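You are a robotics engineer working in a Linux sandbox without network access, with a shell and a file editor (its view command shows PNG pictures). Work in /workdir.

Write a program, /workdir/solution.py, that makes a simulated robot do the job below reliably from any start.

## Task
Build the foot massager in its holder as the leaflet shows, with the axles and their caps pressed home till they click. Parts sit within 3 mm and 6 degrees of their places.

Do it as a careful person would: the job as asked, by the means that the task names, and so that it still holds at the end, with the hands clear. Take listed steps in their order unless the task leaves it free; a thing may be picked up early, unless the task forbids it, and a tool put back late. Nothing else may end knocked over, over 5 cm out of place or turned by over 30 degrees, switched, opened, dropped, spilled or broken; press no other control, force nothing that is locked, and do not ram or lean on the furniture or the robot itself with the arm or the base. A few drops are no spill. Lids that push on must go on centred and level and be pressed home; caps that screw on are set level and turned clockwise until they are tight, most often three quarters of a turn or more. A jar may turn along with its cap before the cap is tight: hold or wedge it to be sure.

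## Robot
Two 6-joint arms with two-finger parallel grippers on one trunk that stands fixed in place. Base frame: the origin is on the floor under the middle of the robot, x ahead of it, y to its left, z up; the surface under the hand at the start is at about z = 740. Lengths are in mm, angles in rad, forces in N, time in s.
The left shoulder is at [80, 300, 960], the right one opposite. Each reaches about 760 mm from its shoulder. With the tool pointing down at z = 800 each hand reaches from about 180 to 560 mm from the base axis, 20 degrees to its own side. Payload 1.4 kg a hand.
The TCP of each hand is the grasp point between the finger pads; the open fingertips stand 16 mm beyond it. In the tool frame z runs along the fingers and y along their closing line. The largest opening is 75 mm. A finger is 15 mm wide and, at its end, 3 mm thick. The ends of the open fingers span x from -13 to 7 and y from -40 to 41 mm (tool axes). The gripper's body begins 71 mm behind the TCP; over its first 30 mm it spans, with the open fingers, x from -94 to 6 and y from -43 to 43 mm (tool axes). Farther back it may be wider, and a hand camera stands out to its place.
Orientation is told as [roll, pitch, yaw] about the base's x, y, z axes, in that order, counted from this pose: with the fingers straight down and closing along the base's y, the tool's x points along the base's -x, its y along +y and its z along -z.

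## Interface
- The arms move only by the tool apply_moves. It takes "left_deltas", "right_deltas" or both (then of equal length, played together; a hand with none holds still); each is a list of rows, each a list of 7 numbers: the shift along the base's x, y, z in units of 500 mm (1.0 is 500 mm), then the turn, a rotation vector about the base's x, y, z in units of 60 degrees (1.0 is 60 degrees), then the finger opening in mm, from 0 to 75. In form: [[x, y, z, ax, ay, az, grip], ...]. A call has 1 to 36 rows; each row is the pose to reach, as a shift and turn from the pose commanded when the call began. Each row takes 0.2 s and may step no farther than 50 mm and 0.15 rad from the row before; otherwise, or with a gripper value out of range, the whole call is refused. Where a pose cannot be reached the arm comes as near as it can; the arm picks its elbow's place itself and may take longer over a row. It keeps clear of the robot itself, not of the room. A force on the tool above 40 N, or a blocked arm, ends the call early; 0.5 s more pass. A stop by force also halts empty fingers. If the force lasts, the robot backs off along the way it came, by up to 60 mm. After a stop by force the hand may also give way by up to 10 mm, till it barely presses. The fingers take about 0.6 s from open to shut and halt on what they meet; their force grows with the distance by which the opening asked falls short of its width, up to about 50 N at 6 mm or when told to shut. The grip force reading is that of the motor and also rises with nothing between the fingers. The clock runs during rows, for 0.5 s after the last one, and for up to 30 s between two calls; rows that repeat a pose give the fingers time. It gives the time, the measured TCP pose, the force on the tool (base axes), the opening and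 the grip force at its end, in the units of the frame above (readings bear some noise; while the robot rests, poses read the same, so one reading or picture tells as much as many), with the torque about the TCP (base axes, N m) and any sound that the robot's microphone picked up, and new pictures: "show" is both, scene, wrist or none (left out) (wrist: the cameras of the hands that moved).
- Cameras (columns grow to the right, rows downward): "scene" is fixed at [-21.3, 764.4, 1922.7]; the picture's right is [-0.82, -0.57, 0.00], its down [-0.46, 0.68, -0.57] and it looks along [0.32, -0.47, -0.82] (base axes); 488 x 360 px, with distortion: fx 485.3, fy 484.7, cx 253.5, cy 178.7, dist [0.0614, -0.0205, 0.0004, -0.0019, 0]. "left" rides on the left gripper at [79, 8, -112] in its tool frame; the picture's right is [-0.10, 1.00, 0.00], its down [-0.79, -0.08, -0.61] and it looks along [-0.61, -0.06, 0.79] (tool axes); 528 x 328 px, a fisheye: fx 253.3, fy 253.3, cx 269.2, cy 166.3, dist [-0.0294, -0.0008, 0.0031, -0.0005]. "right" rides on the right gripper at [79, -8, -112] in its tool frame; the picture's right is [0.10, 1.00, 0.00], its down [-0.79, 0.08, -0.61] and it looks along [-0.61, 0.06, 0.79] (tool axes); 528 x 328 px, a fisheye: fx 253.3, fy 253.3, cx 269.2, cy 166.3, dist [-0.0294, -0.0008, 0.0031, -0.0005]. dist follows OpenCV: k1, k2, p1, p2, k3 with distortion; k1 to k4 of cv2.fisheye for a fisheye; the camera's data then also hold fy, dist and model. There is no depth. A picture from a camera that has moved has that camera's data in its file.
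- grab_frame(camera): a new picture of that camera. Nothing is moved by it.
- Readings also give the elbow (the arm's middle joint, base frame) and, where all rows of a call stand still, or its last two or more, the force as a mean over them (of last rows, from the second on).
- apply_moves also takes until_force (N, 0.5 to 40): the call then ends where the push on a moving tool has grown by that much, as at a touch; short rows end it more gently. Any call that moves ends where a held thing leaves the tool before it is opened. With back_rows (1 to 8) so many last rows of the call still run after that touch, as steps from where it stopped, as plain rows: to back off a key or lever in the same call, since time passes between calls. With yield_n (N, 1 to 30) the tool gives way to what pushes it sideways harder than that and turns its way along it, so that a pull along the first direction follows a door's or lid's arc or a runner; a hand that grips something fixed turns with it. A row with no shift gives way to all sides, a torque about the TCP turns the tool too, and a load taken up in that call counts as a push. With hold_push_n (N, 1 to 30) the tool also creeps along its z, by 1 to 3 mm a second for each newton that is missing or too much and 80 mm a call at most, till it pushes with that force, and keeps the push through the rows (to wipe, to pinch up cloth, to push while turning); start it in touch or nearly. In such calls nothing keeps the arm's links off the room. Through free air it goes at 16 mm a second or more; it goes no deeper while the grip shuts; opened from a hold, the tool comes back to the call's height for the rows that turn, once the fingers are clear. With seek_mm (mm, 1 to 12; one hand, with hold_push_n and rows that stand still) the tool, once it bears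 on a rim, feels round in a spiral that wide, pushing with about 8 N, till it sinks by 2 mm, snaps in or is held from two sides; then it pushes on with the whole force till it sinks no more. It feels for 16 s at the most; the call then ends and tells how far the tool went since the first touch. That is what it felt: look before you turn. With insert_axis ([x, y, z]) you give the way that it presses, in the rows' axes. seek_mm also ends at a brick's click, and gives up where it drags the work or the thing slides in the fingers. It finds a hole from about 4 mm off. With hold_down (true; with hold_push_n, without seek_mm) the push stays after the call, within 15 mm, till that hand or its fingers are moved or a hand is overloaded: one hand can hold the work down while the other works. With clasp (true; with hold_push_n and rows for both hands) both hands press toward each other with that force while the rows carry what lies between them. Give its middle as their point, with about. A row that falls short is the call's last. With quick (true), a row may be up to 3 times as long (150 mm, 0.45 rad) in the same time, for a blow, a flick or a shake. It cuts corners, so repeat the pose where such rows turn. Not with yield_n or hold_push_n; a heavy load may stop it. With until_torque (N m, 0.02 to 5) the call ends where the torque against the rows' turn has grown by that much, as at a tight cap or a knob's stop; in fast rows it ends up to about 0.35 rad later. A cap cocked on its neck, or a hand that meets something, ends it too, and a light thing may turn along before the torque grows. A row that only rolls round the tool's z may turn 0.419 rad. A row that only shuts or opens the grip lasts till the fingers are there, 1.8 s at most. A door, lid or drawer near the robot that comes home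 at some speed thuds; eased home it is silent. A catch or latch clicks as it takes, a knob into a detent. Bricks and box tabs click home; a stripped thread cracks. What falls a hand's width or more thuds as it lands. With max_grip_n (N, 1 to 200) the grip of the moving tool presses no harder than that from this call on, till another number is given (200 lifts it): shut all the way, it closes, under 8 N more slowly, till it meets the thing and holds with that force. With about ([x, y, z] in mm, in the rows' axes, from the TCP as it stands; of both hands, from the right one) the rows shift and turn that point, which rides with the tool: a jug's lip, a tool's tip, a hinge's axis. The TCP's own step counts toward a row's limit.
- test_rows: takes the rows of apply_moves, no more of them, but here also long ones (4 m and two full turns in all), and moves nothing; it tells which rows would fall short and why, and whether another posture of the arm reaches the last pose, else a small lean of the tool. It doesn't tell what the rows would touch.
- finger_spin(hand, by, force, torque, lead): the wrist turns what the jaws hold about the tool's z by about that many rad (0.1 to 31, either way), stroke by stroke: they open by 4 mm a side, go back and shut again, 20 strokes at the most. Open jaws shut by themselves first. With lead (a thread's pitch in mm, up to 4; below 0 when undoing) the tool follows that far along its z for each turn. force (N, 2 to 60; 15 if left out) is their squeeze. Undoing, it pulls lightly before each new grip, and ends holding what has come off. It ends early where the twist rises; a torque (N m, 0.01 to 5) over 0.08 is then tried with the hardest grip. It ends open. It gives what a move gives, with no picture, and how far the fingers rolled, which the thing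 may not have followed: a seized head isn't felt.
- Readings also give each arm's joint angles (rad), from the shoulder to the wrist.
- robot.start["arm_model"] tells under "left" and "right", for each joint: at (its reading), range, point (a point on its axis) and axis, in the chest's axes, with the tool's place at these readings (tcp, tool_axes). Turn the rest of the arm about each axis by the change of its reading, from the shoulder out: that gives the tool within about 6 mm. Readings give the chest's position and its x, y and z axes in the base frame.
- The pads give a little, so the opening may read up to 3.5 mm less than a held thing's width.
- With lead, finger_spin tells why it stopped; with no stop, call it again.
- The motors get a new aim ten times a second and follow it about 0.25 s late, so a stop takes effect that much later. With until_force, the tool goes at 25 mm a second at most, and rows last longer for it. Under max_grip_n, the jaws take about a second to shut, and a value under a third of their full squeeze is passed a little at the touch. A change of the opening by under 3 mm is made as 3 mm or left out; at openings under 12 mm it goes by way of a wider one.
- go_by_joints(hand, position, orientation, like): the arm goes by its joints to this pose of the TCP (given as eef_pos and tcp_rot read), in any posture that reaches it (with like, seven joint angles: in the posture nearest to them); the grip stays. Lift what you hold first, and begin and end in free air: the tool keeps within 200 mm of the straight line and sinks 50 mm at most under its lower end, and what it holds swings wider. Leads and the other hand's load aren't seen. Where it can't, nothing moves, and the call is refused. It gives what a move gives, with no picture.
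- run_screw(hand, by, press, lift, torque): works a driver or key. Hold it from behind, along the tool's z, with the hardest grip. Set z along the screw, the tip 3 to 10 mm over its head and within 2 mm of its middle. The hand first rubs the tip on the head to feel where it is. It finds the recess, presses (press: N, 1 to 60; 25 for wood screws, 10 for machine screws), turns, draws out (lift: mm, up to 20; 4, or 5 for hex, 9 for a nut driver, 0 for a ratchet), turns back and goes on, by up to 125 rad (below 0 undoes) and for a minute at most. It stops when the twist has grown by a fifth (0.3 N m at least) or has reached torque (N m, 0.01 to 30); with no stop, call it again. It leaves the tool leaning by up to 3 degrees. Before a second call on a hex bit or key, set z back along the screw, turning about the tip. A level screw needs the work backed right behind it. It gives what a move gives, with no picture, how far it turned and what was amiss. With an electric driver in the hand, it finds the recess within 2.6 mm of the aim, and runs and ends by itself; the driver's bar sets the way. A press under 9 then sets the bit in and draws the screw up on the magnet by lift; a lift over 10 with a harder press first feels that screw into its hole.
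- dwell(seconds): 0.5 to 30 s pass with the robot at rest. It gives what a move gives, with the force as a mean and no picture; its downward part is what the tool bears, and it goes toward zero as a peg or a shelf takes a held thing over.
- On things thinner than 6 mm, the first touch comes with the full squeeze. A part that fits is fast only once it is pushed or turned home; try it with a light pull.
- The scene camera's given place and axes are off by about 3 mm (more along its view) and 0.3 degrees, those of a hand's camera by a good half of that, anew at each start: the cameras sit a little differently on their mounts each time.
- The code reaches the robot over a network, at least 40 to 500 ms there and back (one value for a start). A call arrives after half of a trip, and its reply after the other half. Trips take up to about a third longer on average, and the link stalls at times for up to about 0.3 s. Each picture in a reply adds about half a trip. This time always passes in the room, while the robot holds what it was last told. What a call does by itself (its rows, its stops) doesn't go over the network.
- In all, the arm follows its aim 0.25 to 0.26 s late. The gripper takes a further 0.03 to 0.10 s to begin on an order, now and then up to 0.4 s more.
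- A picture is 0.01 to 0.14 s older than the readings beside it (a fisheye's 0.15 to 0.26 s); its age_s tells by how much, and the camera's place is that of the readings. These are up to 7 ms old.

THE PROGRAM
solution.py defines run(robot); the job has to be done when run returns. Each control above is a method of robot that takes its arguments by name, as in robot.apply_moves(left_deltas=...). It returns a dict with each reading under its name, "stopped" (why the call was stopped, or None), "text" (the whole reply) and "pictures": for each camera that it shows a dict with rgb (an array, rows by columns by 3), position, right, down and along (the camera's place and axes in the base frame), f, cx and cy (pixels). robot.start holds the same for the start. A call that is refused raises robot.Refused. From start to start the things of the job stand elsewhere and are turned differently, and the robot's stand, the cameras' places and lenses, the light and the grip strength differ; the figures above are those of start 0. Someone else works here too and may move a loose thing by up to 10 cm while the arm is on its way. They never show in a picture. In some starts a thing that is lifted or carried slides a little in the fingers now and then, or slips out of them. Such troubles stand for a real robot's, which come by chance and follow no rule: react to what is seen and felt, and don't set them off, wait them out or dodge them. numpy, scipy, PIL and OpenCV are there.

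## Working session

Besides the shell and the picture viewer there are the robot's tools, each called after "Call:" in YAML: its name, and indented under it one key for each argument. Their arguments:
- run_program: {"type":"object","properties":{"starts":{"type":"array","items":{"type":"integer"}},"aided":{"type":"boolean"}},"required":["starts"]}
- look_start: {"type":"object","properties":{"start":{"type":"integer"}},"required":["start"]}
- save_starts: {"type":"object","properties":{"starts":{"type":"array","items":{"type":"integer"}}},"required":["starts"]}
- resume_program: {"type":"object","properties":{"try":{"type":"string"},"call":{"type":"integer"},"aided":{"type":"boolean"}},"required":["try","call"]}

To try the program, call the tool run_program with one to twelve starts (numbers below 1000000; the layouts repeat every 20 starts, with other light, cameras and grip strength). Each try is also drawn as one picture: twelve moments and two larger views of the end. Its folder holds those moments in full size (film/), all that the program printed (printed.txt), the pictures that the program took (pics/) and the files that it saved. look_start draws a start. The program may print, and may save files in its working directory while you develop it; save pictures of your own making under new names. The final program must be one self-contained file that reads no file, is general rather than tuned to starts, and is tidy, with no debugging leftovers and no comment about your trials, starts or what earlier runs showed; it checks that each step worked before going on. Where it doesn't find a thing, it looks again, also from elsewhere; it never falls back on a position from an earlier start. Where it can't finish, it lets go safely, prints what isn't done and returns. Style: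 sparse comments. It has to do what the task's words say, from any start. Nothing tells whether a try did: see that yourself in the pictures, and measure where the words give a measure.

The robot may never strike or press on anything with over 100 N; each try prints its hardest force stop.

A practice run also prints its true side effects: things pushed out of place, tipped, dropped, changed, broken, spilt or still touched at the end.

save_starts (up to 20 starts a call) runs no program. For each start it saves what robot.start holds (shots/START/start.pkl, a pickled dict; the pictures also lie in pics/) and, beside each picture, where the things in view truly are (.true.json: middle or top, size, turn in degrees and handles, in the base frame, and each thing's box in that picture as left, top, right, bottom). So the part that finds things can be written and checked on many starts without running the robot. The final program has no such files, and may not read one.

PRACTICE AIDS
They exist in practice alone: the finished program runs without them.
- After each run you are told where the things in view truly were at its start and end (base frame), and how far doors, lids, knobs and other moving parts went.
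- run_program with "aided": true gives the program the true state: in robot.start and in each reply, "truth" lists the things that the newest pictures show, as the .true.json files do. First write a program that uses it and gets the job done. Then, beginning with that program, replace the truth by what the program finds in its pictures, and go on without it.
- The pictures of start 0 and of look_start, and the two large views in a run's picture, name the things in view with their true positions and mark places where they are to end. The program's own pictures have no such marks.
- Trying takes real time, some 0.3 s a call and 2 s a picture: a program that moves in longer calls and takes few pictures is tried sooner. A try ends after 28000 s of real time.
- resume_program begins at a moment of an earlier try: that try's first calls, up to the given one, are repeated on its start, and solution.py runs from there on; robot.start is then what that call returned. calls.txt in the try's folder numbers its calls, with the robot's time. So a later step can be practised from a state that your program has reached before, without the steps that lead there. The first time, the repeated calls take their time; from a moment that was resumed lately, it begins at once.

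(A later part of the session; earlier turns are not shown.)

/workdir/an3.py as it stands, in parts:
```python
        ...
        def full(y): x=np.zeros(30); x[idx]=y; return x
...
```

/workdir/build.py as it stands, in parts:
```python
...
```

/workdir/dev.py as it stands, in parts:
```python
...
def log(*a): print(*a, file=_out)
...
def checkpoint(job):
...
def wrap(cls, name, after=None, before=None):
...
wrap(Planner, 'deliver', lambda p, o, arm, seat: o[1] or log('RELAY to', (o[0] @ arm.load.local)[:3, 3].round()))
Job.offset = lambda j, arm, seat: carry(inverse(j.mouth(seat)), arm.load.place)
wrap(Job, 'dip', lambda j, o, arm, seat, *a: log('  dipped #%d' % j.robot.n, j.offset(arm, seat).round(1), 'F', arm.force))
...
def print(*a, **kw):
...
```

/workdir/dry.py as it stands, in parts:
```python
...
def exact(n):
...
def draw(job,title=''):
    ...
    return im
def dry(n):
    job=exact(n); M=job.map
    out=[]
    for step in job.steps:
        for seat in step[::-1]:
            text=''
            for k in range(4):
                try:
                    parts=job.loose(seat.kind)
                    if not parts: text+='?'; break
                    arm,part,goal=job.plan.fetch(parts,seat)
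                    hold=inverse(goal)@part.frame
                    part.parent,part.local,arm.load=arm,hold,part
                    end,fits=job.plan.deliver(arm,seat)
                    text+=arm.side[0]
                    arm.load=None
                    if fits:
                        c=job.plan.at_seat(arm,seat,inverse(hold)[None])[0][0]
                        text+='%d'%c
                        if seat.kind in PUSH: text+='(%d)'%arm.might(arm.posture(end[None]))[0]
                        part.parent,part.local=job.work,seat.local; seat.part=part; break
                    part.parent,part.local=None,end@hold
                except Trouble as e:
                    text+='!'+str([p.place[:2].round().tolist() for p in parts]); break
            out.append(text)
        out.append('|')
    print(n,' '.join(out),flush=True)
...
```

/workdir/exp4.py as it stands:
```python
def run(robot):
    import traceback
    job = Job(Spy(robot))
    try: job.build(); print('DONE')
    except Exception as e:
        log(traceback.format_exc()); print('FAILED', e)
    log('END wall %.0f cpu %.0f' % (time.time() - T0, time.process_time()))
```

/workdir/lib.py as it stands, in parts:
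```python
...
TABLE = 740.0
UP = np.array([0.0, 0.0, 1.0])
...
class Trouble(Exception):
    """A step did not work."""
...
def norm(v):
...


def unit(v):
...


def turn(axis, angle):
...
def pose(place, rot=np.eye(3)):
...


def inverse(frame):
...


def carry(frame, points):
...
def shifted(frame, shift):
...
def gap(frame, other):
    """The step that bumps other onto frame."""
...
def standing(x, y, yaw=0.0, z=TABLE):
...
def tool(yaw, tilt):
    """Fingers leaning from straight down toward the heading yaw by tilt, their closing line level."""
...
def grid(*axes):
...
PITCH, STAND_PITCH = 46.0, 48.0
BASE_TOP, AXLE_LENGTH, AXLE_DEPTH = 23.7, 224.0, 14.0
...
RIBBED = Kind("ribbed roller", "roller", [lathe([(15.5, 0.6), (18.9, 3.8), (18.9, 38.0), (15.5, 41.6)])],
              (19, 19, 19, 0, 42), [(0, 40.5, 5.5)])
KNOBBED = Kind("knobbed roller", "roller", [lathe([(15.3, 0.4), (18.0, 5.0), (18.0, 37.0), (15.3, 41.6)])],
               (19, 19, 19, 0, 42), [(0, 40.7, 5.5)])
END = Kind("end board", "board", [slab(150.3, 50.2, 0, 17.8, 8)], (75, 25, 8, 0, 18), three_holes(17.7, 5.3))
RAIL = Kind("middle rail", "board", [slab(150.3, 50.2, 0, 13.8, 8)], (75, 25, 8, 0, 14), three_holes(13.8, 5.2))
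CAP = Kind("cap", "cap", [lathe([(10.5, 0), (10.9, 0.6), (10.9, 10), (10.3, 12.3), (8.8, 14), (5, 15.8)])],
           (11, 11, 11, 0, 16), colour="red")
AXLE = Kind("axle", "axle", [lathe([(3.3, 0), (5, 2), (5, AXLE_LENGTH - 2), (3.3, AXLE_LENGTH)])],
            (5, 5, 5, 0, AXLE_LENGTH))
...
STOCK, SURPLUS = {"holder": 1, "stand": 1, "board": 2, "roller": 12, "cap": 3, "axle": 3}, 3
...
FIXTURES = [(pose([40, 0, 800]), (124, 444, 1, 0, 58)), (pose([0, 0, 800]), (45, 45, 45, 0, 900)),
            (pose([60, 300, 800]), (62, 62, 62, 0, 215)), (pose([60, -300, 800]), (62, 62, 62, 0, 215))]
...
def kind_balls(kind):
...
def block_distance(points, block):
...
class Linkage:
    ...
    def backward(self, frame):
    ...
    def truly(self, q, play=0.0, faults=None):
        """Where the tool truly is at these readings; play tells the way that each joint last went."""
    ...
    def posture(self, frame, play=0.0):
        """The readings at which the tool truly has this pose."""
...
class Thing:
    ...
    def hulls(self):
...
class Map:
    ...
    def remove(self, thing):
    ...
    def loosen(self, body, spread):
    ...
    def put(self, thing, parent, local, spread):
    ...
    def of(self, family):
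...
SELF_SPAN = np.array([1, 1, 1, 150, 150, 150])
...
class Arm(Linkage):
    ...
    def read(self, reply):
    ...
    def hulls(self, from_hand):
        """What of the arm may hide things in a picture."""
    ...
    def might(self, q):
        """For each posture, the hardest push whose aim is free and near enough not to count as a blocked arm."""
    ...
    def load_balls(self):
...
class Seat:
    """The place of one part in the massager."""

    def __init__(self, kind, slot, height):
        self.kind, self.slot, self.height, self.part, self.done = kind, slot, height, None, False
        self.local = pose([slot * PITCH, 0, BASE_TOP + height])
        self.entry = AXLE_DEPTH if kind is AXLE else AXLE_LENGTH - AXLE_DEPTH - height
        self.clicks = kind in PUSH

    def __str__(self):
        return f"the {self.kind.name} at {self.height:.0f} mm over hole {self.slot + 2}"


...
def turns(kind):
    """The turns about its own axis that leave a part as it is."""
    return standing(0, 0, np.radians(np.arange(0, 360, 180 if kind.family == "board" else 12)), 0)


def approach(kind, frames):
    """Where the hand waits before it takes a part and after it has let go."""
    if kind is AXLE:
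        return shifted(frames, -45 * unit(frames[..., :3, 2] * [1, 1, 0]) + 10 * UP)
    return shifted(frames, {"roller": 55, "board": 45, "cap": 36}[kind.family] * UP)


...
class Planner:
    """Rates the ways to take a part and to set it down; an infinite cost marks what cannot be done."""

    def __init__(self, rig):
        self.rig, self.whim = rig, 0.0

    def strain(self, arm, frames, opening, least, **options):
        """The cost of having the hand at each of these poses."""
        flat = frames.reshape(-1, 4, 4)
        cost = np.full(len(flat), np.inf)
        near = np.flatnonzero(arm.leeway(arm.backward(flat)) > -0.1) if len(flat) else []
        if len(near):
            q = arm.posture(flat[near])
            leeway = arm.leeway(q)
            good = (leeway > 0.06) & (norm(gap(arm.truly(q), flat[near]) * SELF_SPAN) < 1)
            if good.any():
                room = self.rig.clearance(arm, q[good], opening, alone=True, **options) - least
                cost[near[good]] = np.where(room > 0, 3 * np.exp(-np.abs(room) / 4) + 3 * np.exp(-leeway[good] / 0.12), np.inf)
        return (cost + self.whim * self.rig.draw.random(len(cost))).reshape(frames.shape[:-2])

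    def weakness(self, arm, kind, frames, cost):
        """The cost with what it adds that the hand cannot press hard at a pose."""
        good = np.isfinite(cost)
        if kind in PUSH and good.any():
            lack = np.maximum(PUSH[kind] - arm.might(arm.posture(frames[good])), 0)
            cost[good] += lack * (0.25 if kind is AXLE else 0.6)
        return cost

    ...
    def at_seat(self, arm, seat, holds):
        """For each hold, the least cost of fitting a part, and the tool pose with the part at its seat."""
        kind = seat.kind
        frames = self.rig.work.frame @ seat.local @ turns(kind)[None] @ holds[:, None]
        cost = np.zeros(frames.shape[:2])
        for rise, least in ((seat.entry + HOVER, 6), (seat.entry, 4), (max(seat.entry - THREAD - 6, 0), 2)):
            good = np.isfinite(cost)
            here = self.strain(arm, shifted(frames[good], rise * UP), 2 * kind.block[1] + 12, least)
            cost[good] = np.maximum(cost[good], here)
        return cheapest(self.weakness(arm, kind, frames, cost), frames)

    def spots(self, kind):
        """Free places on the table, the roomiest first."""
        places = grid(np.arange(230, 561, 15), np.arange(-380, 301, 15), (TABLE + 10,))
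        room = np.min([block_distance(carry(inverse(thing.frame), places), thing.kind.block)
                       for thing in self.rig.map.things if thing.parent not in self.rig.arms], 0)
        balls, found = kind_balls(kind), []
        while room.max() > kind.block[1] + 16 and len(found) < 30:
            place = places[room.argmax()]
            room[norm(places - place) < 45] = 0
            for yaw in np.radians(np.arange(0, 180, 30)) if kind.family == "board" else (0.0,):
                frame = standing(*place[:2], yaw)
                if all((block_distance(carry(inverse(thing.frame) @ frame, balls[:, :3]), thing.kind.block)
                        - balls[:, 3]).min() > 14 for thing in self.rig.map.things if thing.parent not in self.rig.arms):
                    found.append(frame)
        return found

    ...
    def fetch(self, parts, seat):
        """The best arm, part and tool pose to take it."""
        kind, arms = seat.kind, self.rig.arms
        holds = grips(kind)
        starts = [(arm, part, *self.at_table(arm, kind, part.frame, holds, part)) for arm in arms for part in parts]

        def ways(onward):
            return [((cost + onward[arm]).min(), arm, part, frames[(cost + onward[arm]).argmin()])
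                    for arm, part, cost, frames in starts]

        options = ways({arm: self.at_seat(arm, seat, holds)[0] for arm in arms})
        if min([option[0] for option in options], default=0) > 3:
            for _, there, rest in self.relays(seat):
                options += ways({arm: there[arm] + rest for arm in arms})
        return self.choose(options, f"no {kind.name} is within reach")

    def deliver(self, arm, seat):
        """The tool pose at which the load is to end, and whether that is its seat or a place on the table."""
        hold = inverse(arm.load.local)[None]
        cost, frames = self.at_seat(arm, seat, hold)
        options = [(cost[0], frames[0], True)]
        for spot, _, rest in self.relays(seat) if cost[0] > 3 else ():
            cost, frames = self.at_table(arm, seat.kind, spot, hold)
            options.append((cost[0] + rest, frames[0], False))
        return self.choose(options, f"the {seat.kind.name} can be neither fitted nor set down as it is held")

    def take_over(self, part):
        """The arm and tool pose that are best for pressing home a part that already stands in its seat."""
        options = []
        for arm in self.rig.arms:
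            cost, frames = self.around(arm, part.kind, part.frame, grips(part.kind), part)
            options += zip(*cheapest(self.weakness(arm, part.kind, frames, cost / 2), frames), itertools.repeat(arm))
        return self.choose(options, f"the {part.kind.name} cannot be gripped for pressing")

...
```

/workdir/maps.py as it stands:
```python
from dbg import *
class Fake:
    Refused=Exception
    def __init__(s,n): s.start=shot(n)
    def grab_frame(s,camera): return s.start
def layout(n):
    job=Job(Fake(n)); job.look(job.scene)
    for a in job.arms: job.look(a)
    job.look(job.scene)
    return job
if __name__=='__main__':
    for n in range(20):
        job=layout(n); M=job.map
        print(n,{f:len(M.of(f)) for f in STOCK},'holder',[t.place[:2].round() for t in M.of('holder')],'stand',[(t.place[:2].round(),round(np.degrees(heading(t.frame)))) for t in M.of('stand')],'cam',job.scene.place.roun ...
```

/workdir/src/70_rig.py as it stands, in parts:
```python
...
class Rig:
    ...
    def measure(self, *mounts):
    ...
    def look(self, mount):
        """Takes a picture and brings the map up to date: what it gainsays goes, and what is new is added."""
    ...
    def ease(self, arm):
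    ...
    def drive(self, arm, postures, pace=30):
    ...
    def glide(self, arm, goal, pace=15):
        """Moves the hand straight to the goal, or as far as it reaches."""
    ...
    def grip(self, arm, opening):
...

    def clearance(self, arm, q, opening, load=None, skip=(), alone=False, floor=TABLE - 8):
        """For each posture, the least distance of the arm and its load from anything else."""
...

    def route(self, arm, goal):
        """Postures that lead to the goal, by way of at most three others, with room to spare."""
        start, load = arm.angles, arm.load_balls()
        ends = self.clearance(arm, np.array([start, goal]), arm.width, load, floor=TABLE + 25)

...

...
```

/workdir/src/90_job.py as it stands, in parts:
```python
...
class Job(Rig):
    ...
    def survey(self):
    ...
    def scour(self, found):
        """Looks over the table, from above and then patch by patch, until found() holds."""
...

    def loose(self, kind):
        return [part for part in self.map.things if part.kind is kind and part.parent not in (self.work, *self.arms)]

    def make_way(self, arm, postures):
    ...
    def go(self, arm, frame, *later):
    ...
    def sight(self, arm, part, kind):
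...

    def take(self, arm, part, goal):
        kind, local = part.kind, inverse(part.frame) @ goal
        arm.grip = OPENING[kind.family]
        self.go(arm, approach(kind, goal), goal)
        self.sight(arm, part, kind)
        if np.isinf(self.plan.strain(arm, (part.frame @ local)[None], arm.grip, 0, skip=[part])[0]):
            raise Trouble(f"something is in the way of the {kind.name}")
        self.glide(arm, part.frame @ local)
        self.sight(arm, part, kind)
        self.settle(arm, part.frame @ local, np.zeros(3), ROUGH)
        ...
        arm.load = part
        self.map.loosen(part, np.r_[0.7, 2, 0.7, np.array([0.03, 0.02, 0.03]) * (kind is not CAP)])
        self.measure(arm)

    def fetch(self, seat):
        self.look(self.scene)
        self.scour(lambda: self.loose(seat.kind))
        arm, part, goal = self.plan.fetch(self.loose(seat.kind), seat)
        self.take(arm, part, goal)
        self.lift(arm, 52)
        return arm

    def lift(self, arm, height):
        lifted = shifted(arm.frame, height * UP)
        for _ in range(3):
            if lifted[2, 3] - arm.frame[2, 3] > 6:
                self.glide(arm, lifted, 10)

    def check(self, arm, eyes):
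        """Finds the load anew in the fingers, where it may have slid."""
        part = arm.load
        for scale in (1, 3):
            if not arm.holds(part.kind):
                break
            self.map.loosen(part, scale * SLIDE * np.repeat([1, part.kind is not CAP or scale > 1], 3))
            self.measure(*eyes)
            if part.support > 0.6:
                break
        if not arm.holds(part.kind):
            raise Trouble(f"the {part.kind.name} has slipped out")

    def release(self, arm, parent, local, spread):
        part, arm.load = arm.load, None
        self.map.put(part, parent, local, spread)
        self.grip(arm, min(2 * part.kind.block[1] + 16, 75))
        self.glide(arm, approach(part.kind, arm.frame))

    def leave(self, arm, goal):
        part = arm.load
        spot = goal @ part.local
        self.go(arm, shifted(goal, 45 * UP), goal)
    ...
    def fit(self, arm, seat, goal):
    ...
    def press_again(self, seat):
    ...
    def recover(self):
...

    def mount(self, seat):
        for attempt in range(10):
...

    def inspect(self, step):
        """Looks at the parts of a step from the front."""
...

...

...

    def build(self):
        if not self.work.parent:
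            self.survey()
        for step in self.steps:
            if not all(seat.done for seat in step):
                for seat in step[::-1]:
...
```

```bash
cd /workdir && cat > src/80_plan.py <<'EOF'
# The leaflet's steps: what goes on the three axles, and how high above the base board.
STEPS = [((AXLE,) * 3, -AXLE_DEPTH), ((RIBBED, KNOBBED, RIBBED), 0), ((KNOBBED, RIBBED, KNOBBED), 42), ((RAIL,), 84),
         ((KNOBBED, RIBBED, KNOBBED), 98), ((RIBBED, KNOBBED, RIBBED), 140), ((END,), 182), ((CAP,) * 3, 201)]
OPENING = {"axle": 34, "roller": 58, "board": 70, "cap": 42}
PUSH = {AXLE: 42, CAP: 30}
HOVER, THREAD = 30.0, 30.0
TOWER = (75, 25, 8, 0, 242)
DETOUR, AWKWARD = 2.5, 3.0


class Seat:
    """The place of one part in the massager."""

    def __init__(self, kind, slot, height):
        self.kind, self.slot, self.height, self.part, self.done = kind, slot, height, None, False
        self.local = pose([slot * PITCH, 0, BASE_TOP + height])
        self.entry = AXLE_DEPTH if kind is AXLE else AXLE_LENGTH - AXLE_DEPTH - height

    def __str__(self):
        return f"the {self.kind.name} at {self.height:.0f} mm over hole {self.slot + 2}"


def pinch(along, bottom, tilt):
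    """A hold with the very fingertips, which stay above this height in the part's frame."""
    height = bottom + 5 * (abs(np.cos(np.radians(tilt))) + abs(np.sin(np.radians(tilt))))
    return pose([along, 0, height], tool(0, tilt)) @ pose([-2, 0, -11])


@functools.lru_cache(None)
def grips(kind):
    """Ways to hold a part, as tool poses in its frame, and what speaks against each."""
    tilts = [-30, -20, -10, 0, *range(10, 56, 5)]
    if kind is AXLE:
        found = [(pose([0, 0, height], tool(0, tilt)) @ pose([3, 0, -3]), 0)
                 for tilt, height in grid((60, 66, 72), (78, 90, 105))]
    elif kind.family == "roller":
        found = [(pose([0, 0, 27], tool(0, tilt)) @ pose([3, 0, -4]), tilt < 10) for tilt in tilts]
        found += [(pinch(0, 25, tilt), 1.5) for tilt in (-20, 0, 20, 30, 40, 45, 50, 55, 60)]
    else:
        found = [(pinch(along, 2, tilt), (tilt < 0) + 0.3 * (along < -50))
                 for tilt, along in grid(tilts, (0,) if kind is CAP else (-60, -23, 0, 23))]
    return tuple(map(np.array, zip(*found)))


# Far from the robot a board can only be fitted with the fingers nearly level, a hold that the table does not allow.
LEVEL_HOLDS = np.array([pinch(-40, 1, tilt) for tilt in (70, 77, 84)])


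def turns(kind):
    """The turns about its own axis that leave a part as it is."""
    return standing(0, 0, np.radians(np.arange(0, 360, 180 if kind.family == "board" else 12)), 0)


def approach(kind, frames):
    """Where the hand waits before it takes a part and after it has let go."""
    if kind is AXLE:
        return shifted(frames, -45 * unit(frames[..., :3, 2] * [1, 1, 0]) + 10 * UP)
    return shifted(frames, {"roller": 55, "board": 45, "cap": 36}[kind.family] * UP)


def cheapest(cost, frames):
    best = np.arange(len(cost)), cost.argmin(1)
    return cost[best], frames[best]


class Planner:
    """Rates the ways to take a part and to set it down; an infinite cost marks what cannot be done."""

    def __init__(self, rig):
        self.rig, self.whim = rig, 0.0

    def strain(self, arm, frames, opening, least, **options):
        """The cost of having the hand at each of these poses."""
        flat = frames.reshape(-1, 4, 4)
        cost = np.full(len(flat), np.inf)
        near = np.flatnonzero(arm.leeway(arm.backward(flat)) > -0.1) if len(flat) else []
        if len(near):
            q = arm.posture(flat[near])
            leeway = arm.leeway(q)
            good = (leeway > 0.05) & (norm(gap(arm.truly(q), flat[near]) * SELF_SPAN) < 1)
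            if good.any():
                room = self.rig.clearance(arm, q[good], opening, alone=True, **options) - least
                tight = 3 * np.exp(-np.maximum(room, -6) / 4) + 6 * np.exp(-leeway[good] / 0.11)
                cost[near[good]] = np.where(room > -6, tight, np.inf)
        return (cost + self.whim * self.rig.draw.random(len(cost))).reshape(frames.shape[:-2])

    @staticmethod
    def weakness(arm, kind, frames, cost):
        """The cost with what it adds that the hand cannot press hard at a pose."""
        good = np.isfinite(cost)
        if kind in PUSH and good.any():
            lack = np.maximum(PUSH[kind] - arm.might(arm.posture(frames[good])), 0)
            cost[good] += lack * (0.25 if kind is AXLE else 0.6)
        return cost

    def around(self, arm, kind, frame, holds, skip=(), built=False):
        """The cost and the tool pose of each way to take or leave a part at this frame, now or once all is built."""
        frames = frame @ turns(kind)[None] @ holds[:, None]
        cost, extra = np.zeros(frames.shape[:2]), [(self.rig.work.frame, TOWER)] * built
        for way in (frames, approach(kind, frames), shifted(frames, (30 if kind is CAP else 50) * UP)):
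            good = np.isfinite(cost)
            here = self.strain(arm, way[good], OPENING[kind.family], 3, skip=skip, extra=extra)
            cost[good] = np.maximum(cost[good], here)
        return cost, frames

    def at_table(self, arm, kind, frame, holds, **options):
        return cheapest(*self.around(arm, kind, frame, holds, **options))

    def at_seat(self, arm, seat, holds):
        """For each hold, the least cost of fitting a part, and the tool pose with the part at its seat."""
        kind = seat.kind
        frames = self.rig.work.frame @ seat.local @ turns(kind)[None] @ holds[:, None]
        cost = np.zeros(frames.shape[:2])
        for rise, least in ((seat.entry + HOVER, 6), (seat.entry, 4), (max(seat.entry - THREAD - 6, 0), 2)):
            good = np.isfinite(cost)
            here = self.strain(arm, shifted(frames[good], rise * UP), 2 * kind.block[1] + 12, least)
            cost[good] = np.maximum(cost[good], here)
        return cheapest(self.weakness(arm, kind, frames, cost), frames)

    def passing(self, arm, seat, holds):
        """For each hold, the cost of fitting a part after handing it to the other arm."""
        by_its_end = (np.abs(holds[:, 0, 3]) > 55) & (-np.sign(holds[:, 0, 3]) * holds[:, 0, 2] > 0.2)
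        if seat.kind.family != "board":
            return np.full(len(holds), np.inf)
        return np.where(by_its_end, self.at_seat(self.rig.other(arm), seat, LEVEL_HOLDS)[0].min() + DETOUR, np.inf)

    def onward(self, seat):
        """For each arm and each of the grips, the cost of fitting a part without setting it down."""
        holds, against = grips(seat.kind)
        return {arm: np.minimum(self.at_seat(arm, seat, holds)[0], self.passing(arm, seat, holds)) + against
                for arm in self.rig.arms}

    def spots(self, kind):
        """Free places on the table, the roomiest first."""
        things = [thing for thing in self.rig.map.things if thing.parent not in self.rig.arms]
        places = grid(np.arange(245, 561, 15), np.arange(-435, 436, 15), (TABLE + 10,))
        room = np.min([block_distance(carry(inverse(thing.frame), places), thing.kind.block) for thing in things], 0)
        balls, found = kind_balls(kind), []
        while room.max() > kind.block[1] + 16 and len(found) < (60 if kind.family == "board" else 20):
            place = places[room.argmax()]
            room[norm(places - place) < 65] = 0
            for yaw in np.radians(np.arange(0, 180, 30)) if kind.family == "board" else (0.0,):
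                frame = standing(*place[:2], yaw)
                if all((block_distance(carry(inverse(thing.frame) @ frame, balls[:, :3]), thing.kind.block)
                        - balls[:, 3]).min() > 14 for thing in things):
                    found.append(frame)
        return found

    def relays(self, seat):
        """Places to leave a part for a second grip: the cost of each grip there, and of fitting it from there."""
        kind, onward = seat.kind, self.onward(seat)
        for spot in self.spots(kind) if kind is not AXLE else ():
            there = {arm: self.at_table(arm, kind, spot, grips(kind)[0], built=True)[0] for arm in onward}
            yield spot, there, min((there[arm] + onward[arm]).min() for arm in onward) + DETOUR

    def fetch(self, parts, seat, now=True):
        """The best arm, part and tool pose to take it, to be fitted now or else only set aside."""
        kind, arms = seat.kind, self.rig.arms
        holds, against = grips(kind)
        starts = [(arm, part, *self.at_table(arm, kind, part.frame, holds, skip=[part])) for arm in arms for part in parts]

        def ways(onward):
            return [((cost + onward[arm]).min(), arm, part, frames[(cost + onward[arm]).argmin()])
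                    for arm, part, cost, frames in starts]

        options = ways(self.onward(seat)) if now else []
        if parts and min([option[0] for option in options], default=np.inf) > AWKWARD:
            for _, there, rest in self.relays(seat):
                options += ways({arm: there[arm] + against + rest for arm in arms})
        return self.choose(options, f"no {kind.name} is within reach")

    def deliver(self, arm, seat, now=True):
        """What to do with the load: fit it, pass it to the other hand or leave it on the table; and the tool pose."""
        hold = inverse(arm.load.local)[None]
        cost, frames = self.at_seat(arm, seat, hold)
        options = [(cost[0], "fit", frames[0]), (self.passing(arm, seat, hold)[0], "pass", None)] * now
        if min([option[0] for option in options], default=np.inf) > AWKWARD:
            for spot, _, rest in self.relays(seat):
                cost, frames = self.at_table(arm, seat.kind, spot, hold)
                options.append((cost[0] + rest, "leave", frames[0]))
        return self.choose(options, f"the {seat.kind.name} can be neither fitted nor set down as it is held")

    def meeting(self, giver, seat):
        """The tool poses of the giver and the taker at which a board changes hands."""
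        taker, kind, old = self.rig.other(giver), seat.kind, inverse(giver.load.local)
        new = turns(kind)[int(old[0, 3] < 0)] @ LEVEL_HOLDS[self.at_seat(taker, seat, LEVEL_HOLDS)[0].argmin()]
        places = self.rig.draw.uniform([250, -250, 880, 0, -0.6], [450, 250, 1080, 2 * np.pi, 0.6], (6000, 5))
        frames = pose(places[:, :3], turn(2, places[:, 3]) @ turn(1, places[:, 4]))
        frames = frames[((frames @ new)[:, 1, 3] - (frames @ old)[:, 1, 3]) * giver.sign > 80]
        cost = sum(self.strain(arm, way, 70, 25, load=arm.load_balls()) for arm, hold in ((giver, old), (taker, new))
                   for way in (frames @ hold, approach(kind, frames @ hold)))
        return self.choose(zip(cost, frames @ old, frames @ new), f"the hands cannot meet to pass the {kind.name}")

    def take_over(self, part):
        """The tool pose and the arm that are best for pressing home a part that already stands in its seat."""
        options = []
        for arm in self.rig.arms:
            cost, frames = self.around(arm, part.kind, part.frame, grips(part.kind)[0], skip=[part])
            options += zip(*cheapest(self.weakness(arm, part.kind, frames, cost / 2), frames), itertools.repeat(arm))
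        return self.choose(options, f"the {part.kind.name} cannot be gripped for pressing")

    def effort(self, part, gone=(), built=False):
        """The least cost of taking a part, were some things gone or the massager built."""
        holds, against = grips(part.kind)
        return min((self.at_table(arm, part.kind, part.frame, holds, skip=[part, *gone], built=built)[0] + against).min()
                   for arm in self.rig.arms)

    def stranded(self, part):
        """Whether a part had better be moved before the massager stands in the way."""
        later = self.effort(part, self.rig.map.of("axle"), built=True)
        return later > AWKWARD and later > self.effort(part) + 1

    def obstacle(self, part, others):
        """Another loose part that is in the way of this one, if any."""
        now = self.effort(part)
        near = [other for other in others if other is not part and norm(other.place - part.place) < 220]
        return next((other for other in near if now > AWKWARD + 1 and self.effort(part, [other]) < now - 2), None)

    @staticmethod
    def choose(options, complaint):
        cost, *choice = min(options, key=lambda option: option[0], default=[np.inf])
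        if np.isinf(cost):
            raise Trouble(complaint)
        return choice
EOF
python3 - <<'EOF'
s=open('/workdir/src/70_rig.py').read()
old=s[s.index("    def clearance("):s.index("    def route(")]
new='''    def clearance(self, arm, q, opening, load=None, skip=(), extra=(), alone=False, floor=TABLE):
        """For each posture, the least distance of the arm and its load from anything else."""
        centres, radii = arm.balls(q, int(opening), load)
        own = len(radii) - (0 if load is None else len(load))
        least = (centres[..., 2] - radii + 12 * (radii < 5))[:, :own].min(1) - floor
        blocks = [(thing.frame, thing.kind.block) for thing in self.map.things
                  if thing not in skip and thing.parent not in (self.arms if alone else [arm])]
        for frame, block in [*blocks, *extra, *FIXTURES]:
            back = inverse(frame)
            rough = block_distance(carry(back, centres[:, ::12]), block).min(1)
            near = rough < least.clip(max=60) + 150
            if near.any():
                least[near] = np.minimum(least[near], (block_distance(carry(back, centres[near]), block) - radii).min(1))
        if not alone:
            other = self.other(arm)
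            theirs, sizes = other.balls(other.angles, int(other.width))
            big = sizes > 8.5
            theirs, sizes = np.vstack([theirs[big], other.frame[:3, 3]]), np.r_[sizes[big], 25 + other.width / 2]
            big = radii > 4
            near = np.flatnonzero(cdist(centres[:, :14].reshape(-1, 3), theirs[::4]).reshape(len(q), -1).min(1) < 290)
            for k in near:
                least[k] = min(least[k], (cdist(centres[k, big], theirs) - sizes - radii[big, None]).min() - 42)
        return least

'''
s=s.replace(old,new).replace("floor=TABLE + 25","floor=TABLE + 30")
open('/workdir/src/70_rig.py','w').write(s)

s=open('/workdir/src/90_job.py').read()
s=s.replace('''    def loose(self, kind):
        return [part for part in self.map.things if part.kind is kind and part.parent not in (self.work, *self.arms)]
''','''    def loose(self, kind=None):
        """The free parts of a kind, or else all that lie on the table."""
        return [part for part in self.map.things if part.parent not in (self.work, *self.arms)
                and (part.kind is kind if kind else part.kind.family in ("roller", "board", "cap"))]
''')
s=s.replace('''    def take(self, arm, part, goal):
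        kind, local = part.kind, inverse(part.frame) @ goal
        arm.grip = OPENING[kind.family]
        self.go(arm, approach(kind, goal), goal)
        self.sight(arm, part, kind)
''','''    def take(self, arm, part, goal):
        kind, local, giver = part.kind, inverse(part.frame) @ goal, self.other(arm)
        arm.grip = OPENING[kind.family]
        if part is giver.load:
            self.drive(arm, self.route(arm, arm.posture(approach(kind, goal))))
        else:
            self.go(arm, approach(kind, goal), goal)
        self.sight(arm, part, kind)
''')
s=s.replace('''        self.map.loosen(part, np.r_[0.7, 2, 0.7, np.array([0.03, 0.02, 0.03]) * (kind is not CAP)])
        self.measure(arm)

    def fetch(self, seat):
        self.look(self.scene)
        self.scour(lambda: self.loose(seat.kind))
        arm, part, goal = self.plan.fetch(self.loose(seat.kind), seat)
        self.take(arm, part, goal)
        self.lift(arm, 52)
        return arm
''','''        self.map.loosen(part, np.r_[0.7, 2, 0.7, np.array([0.03, 0.02, 0.03]) * (kind is not CAP)])
        if part is giver.load:
            giver.load = None
            self.let_go(giver, kind)
        self.measure(arm)

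    def fetch(self, parts, seat, now=True):
        arm, part, goal = self.plan.fetch(parts, seat, now)
        self.take(arm, part, goal)
        self.lift(arm, 52)
        return arm

    def supply(self, seat):
        """Gets a part for the seat into a hand."""
        self.look(self.scene)
        self.scour(lambda: self.loose(seat.kind))
        if len(self.loose(seat.kind)) == 1:
            obstacle = self.plan.obstacle(self.loose(seat.kind)[0], self.loose())
            if obstacle:
                self.set_aside(obstacle)
        return self.fetch(self.loose(seat.kind), seat)

    def seat_for(self, part):
        return [seat for step in self.steps for seat in step if seat.kind is part.kind][-1]

    def set_aside(self, part):
        self.put_down(self.fetch([part], self.seat_for(part), now=False))

    def put_down(self, arm):
        self.leave(arm, self.plan.deliver(arm, self.seat_for(arm.load), now=False)[1])

    def hand_on(self, arm, seat):
        give, take = self.plan.meeting(arm, seat)
        local = inverse(give @ arm.load.local) @ take
        self.go(arm, give)
        self.ease(arm)
        self.check(arm, [arm])
        self.take(self.other(arm), arm.load, arm.load.frame @ local)
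''')
s=s.replace('''        self.map.put(part, parent, local, spread)
        self.grip(arm, min(2 * part.kind.block[1] + 16, 75))
        self.glide(arm, approach(part.kind, arm.frame))
''','''        self.map.put(part, parent, local, spread)
        self.let_go(arm, part.kind)

    def let_go(self, arm, kind):
        self.grip(arm, 2 * kind.block[1] + 16)
        self.glide(arm, approach(kind, arm.frame))
''')
old=s[s.index("    def mount("):s.index("    def inspect(")]
new='''    def advance(self, seat):
        """Takes the next step toward filling the seat."""
        if seat.part:
            return self.press_again(seat)
        arm = next((arm for arm in self.arms if arm.load), None) or self.supply(seat)
        if arm.load.kind is not seat.kind:
            return self.put_down(arm)
        action, goal = self.plan.deliver(arm, seat)
        if action == "fit":
            self.fit(arm, seat, goal)
        elif action == "pass":
            self.hand_on(arm, seat)
        else:
            self.leave(arm, goal)

    def attempt(self, step, *arguments):
        try:
            step(*arguments)
            return True
        except Trouble as trouble:
            print(f"Trying again: {trouble}.")
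            self.recover()
            return False

    def mount(self, seat):
        failures = 0
        for _ in range(14):
            self.plan.whim = 0.7 * max(failures - 1, 0)
            failures += not self.attempt(self.advance, seat)
            if seat.done:
                return
        raise Trouble(f"{seat} could not be fitted")

    def clear_up(self):
        """Moves the parts that the massager would cut off."""
        for _ in range(6):
            arm = next((arm for arm in self.arms if arm.load), None)
            part = arm or next(filter(self.plan.stranded, self.loose()), None)
            if not part:
                return
            self.attempt(self.put_down if arm else self.set_aside, part)

'''
s=s.replace(old,new)
s=s.replace('''            self.survey()
''','''            self.survey()
            self.clear_up()
''')
open('/workdir/src/90_job.py','w').write(s)

s=open('/workdir/dry.py').read()
old=s[s.index("def dry(n):"):]
new='''def move(job,parts,seat,now):
    arm,part,goal=job.plan.fetch(parts,seat,now)
    hold=inverse(goal)@part.frame; text=''
    room=job.clearance(arm,arm.posture(goal[None]),OPENING[part.kind.family],skip=[part],alone=True)[0]
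    part.parent,part.local,arm.load=arm,hold,part
    try:
        action,end=job.plan.deliver(arm,seat,now)
        text+=arm.side[0]+('<%d>'%room if room<4 else '')
        if action=='pass':
            give,take=job.plan.meeting(arm,seat)
            hold=inverse(take)@give@hold; arm.load=None; arm=job.other(arm)
            part.parent,part.local,arm.load=arm,hold,part
            action,end=job.plan.deliver(arm,seat); text+='>'+arm.side[0]
    except Trouble:
        job.map.remove(part); raise
    finally: arm.load=None
    if action=='fit':
        c=job.plan.at_seat(arm,seat,inverse(hold)[None])[0][0]
        if c>1.5: text+='%d'%c
        if seat.kind in PUSH:
            m=arm.might(arm.posture(end[None]))[0]
            if m<PUSH[seat.kind]-4: text+='(%d)'%m
        part.parent,part.local=job.work,seat.local; seat.part=part
    else: part.parent,part.local=None,end@hold
    return text
def dry(n,shift=(0,0)):
    t0=time.process_time()
    job=exact(n); M=job.map
    for t in M.things:
        if not t.parent: t.local=shifted(t.local,np.r_[shift,0])
    if min(t.hulls()[0][:,0].min() for t in M.things)<160 or not(365<job.work.place[0]<545 and -260<job.work.place[1]<170): return
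    out=[]
    for k in range(6):
        part=next(filter(job.plan.stranded,job.loose()),None)
        if not part: break
        at=part.place[:2].round()
        try: out.append('S%s'%at+move(job,[part],job.seat_for(part),False)+str(part.place[:2].round()))
        except Trouble as e: out.append('S!%s'%at)
    for step in job.steps:
        for seat in step[::-1]:
            text=''
            for k in range(4):
                try:
                    parts=job.loose(seat.kind)
                    if not parts: text+='?'; break
                    if len(parts)==1:
                        o=job.plan.obstacle(parts[0],job.loose())
                        if o: text+='O'+move(job,[o],job.seat_for(o),False)+'.'
                    text+=move(job,parts,seat,True)
                    if seat.part: break
                except Trouble as e:
                    text+='!'+str(e)[:12]+str([p.place[:2].round().tolist() for p in parts]); break
            out.append(text)
        out.append('|')
    print(n,shift if any(shift) else '',' '.join(out),'%.0fs'%(time.process_time()-t0),flush=True)
if __name__=='__main__':
    for n in map(int,sys.argv[1:]): dry(n)
'''
open('/workdir/dry.py','w').write(s.replace(old,new))
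EOF
(OMP_NUM_THREADS=1 python3 dry.py 0 1 2 3 4 5 6 7 8 9 > /tmp/dry_a.txt 2>&1) & (OMP_NUM_THREADS=1 python3 dry.py 10 11 12 13 14 15 16 17 18 19 > /tmp/dry_b.txt 2>&1); wait; cat /tmp/dry_a.txt /tmp/dry_b.txt
```

```text
0  S[502. 104.]l[380. -75.] l l l | l l l | l l r | r | l l r | l l l | l | l1 l1 r1 | 30s
1  l l r1(36) | l l l | l l r | l | l l l | l r l | l | l1 r1 l1 | 17s
2  S[308.   0.]l[455. 405.] l l r | r l l | r r r | l | l l l | r l r | r<2> | l1 r1 ? | 25s
3  r r r | l r r | l r r | ll | r r r | l r l | l | r1 r1 r1 | 22s
4  S[ 507. -138.]r[365. 120.] r r r | l r r | l r r | r | l r l | l r r | r | r1 l1 r1 | 26s
6  r r r | r r r | r r r | r>l | r r r | r r r | r>l | r1 r1 r1 | 21s
7  r4(26) r3(28) r3(32) | l l r | l l r | l>r | l l r | l r r | l>r | l1 l1 r1 | 24s
8  l l r | l l r | l l l | l | l l l | l r r | l | l1 l1 r1 | 19s
9  S[505. -13.]r[ 530. -375.] l r r | l l l | l l r | r | l l l | l r2 r | ll | l1 r1 r1 | 34s
10  S[ 581. -113.]r[245. 210.] r r r | l r r | l r r | r1 | l r r | l r r | r1 | r1 r1 r1 | 24s
11  S[613. 141.]l[560. 360.] l l l | l l l | l l r | l1 | l l r | l r r | l1 | l1 l1 l1 | 25s
12  r1(36) r1(36) r | l r r | l r r | r>l | l r r | l r lr | r>l | r1 r1 r1 | 27s
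13  r r r | l r r | l r r | r2 | r r r | l l r | r | r1 r1 r1 | 16s
14  l l r | r l l | l l r | r | l l r | r l l | l | l1 r1 r1 | 22s
16  l r r | l r l | l l r | l | l r r | l r l | l | l1 r1 r1 | 20s
17  l l r1(36) | l l l | l l r | r | l l r | l r r | r | l1 l1 r1 | 16s
18  r r r | r r r | l l r | l | r r r | l r r | ll | r1 r1 r2 | 25s
19  S[ 643. -144.]r[ 515. -390.] r r r | l r r | l r r | r1 | l r r | l r r | r | r1 r1 r1 | 27s
```

```bash
cd /workdir && sed -i 's/if min(t.hulls()\[0\]\[:,0\].min() for t in M.things)<160 or/if min(t.hulls()[0][:,0].min() for t in M.things)<135 or/' dry.py
(OMP_NUM_THREADS=1 python3 dry.py 5 > /tmp/dry_a.txt 2>&1) & (OMP_NUM_THREADS=1 python3 dry.py 15 > /tmp/dry_b.txt 2>&1); wait; cat /tmp/dry_a.txt /tmp/dry_b.txt; grep -n "wrap(" dev.py
```

```text
5  l l l | l r r | l l l | r | l l r | l r r | l | l1 l1 ? | 15s
15  l l r | l l l | l l l | l | r l r | r l l | l1 | l1 r1 l1 | 21s
95:def wrap(cls, name, after=None, before=None):
103:wrap(Job, 'fetch', before=lambda j, seat: checkpoint(j), after=lambda j, arm, seat: log('  width', arm.width, 'in hand', arm.load.local[:3, 3], arm.load.local[:3, 2]))
104:wrap(Planner, 'fetch', lambda p, o, parts, seat: log('PLAN #%d' % p.rig.robot.n, seat, o[0].side, o[1].place.round(), o[2][:3, 2]))
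105:wrap(Planner, 'deliver', lambda p, o, arm, seat: o[1] or log('RELAY to', (o[0] @ arm.load.local)[:3, 3].round()))
107:wrap(Job, 'dip', lambda j, o, arm, seat, *a: log('  dipped #%d' % j.robot.n, j.offset(arm, seat).round(1), 'F', arm.force))
108:wrap(Planner, 'take_over', lambda p, o, part: log('TAKEOVER', o[1].side, o[0][:3, 2]))
109:wrap(Job, 'press', lambda j, o, arm, seat: log('  pressed #%d' % j.robot.n, o, arm.might(arm.q[None]), j.offset(arm, seat).round(1), lean(arm.load.frame).round(1), 'F', arm.force))
110:wrap(Job, 'inspect', lambda j, o, step: [log('  seated', (s.part.local[:3, 3] - s.local[:3, 3]).round(1), (s.part.local[:3, 2] * 57).round(1), round(s.part.support, 2), round(s.part.clash, 2)) for s in step])
117:wrap(Arm, 'pulse', _pulse)
118:wrap(Arm, 'learn', before=lambda arm, step, went: _print(arm.sign, *np.r_[np.concatenate(arm.lastpulse), step, went, arm.drag(arm.q), arm.weight(arm.q)].round(5), file=PULSES))
131:wrap(Map, 'judge', _judge)
```

```bash
cd /workdir && python3 - <<'EOF'
s=open('dev.py').read()
a=s.index("wrap(Job, 'fetch', before"); b=s.index("Job.offset =")
s=s[:a]+'''wrap(Job, 'advance', before=lambda j, seat: checkpoint(j))
wrap(Job, 'set_aside', before=lambda j, part: (checkpoint(j), log('ASIDE', part.kind.name, part.place.round())))
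wrap(Job, 'take', lambda j, o, arm, *a: log('  width', arm.width, 'in hand', arm.load.local[:3, 3], arm.load.local[:3, 2], round(arm.load.support, 2)))
wrap(Planner, 'fetch', lambda p, o, parts, seat, *a: log('PLAN #%d' % p.rig.robot.n, seat, o[0].side, o[1].place.round(), o[2][:3, 2]))
wrap(Planner, 'deliver', lambda p, o, arm, *a: o[0] == 'fit' or log('RELAY', o[0], o[0] == 'leave' and (o[1] @ arm.load.local)[:3, 3].round()))
wrap(Planner, 'meeting', lambda p, o, arm, *a: log('MEET', o[0][:3, 3].round(), o[0][:3, 2], o[1][:3, 3].round(), o[1][:3, 2]))
wrap(Job, 'survey', lambda j, o: log('SURVEY #%d' % j.robot.n, {f: len(j.map.of(f)) for f in [*STOCK, 'leaflet']}, sum(t.kind is RIBBED for t in j.map.things)))
'''+s[b:]
open('dev.py','w').write(s)
EOF
python3 build.py dev.py exp4.py && python3 -m pyflakes lib.py 2>/dev/null | head
```

```text
1946 lines
```

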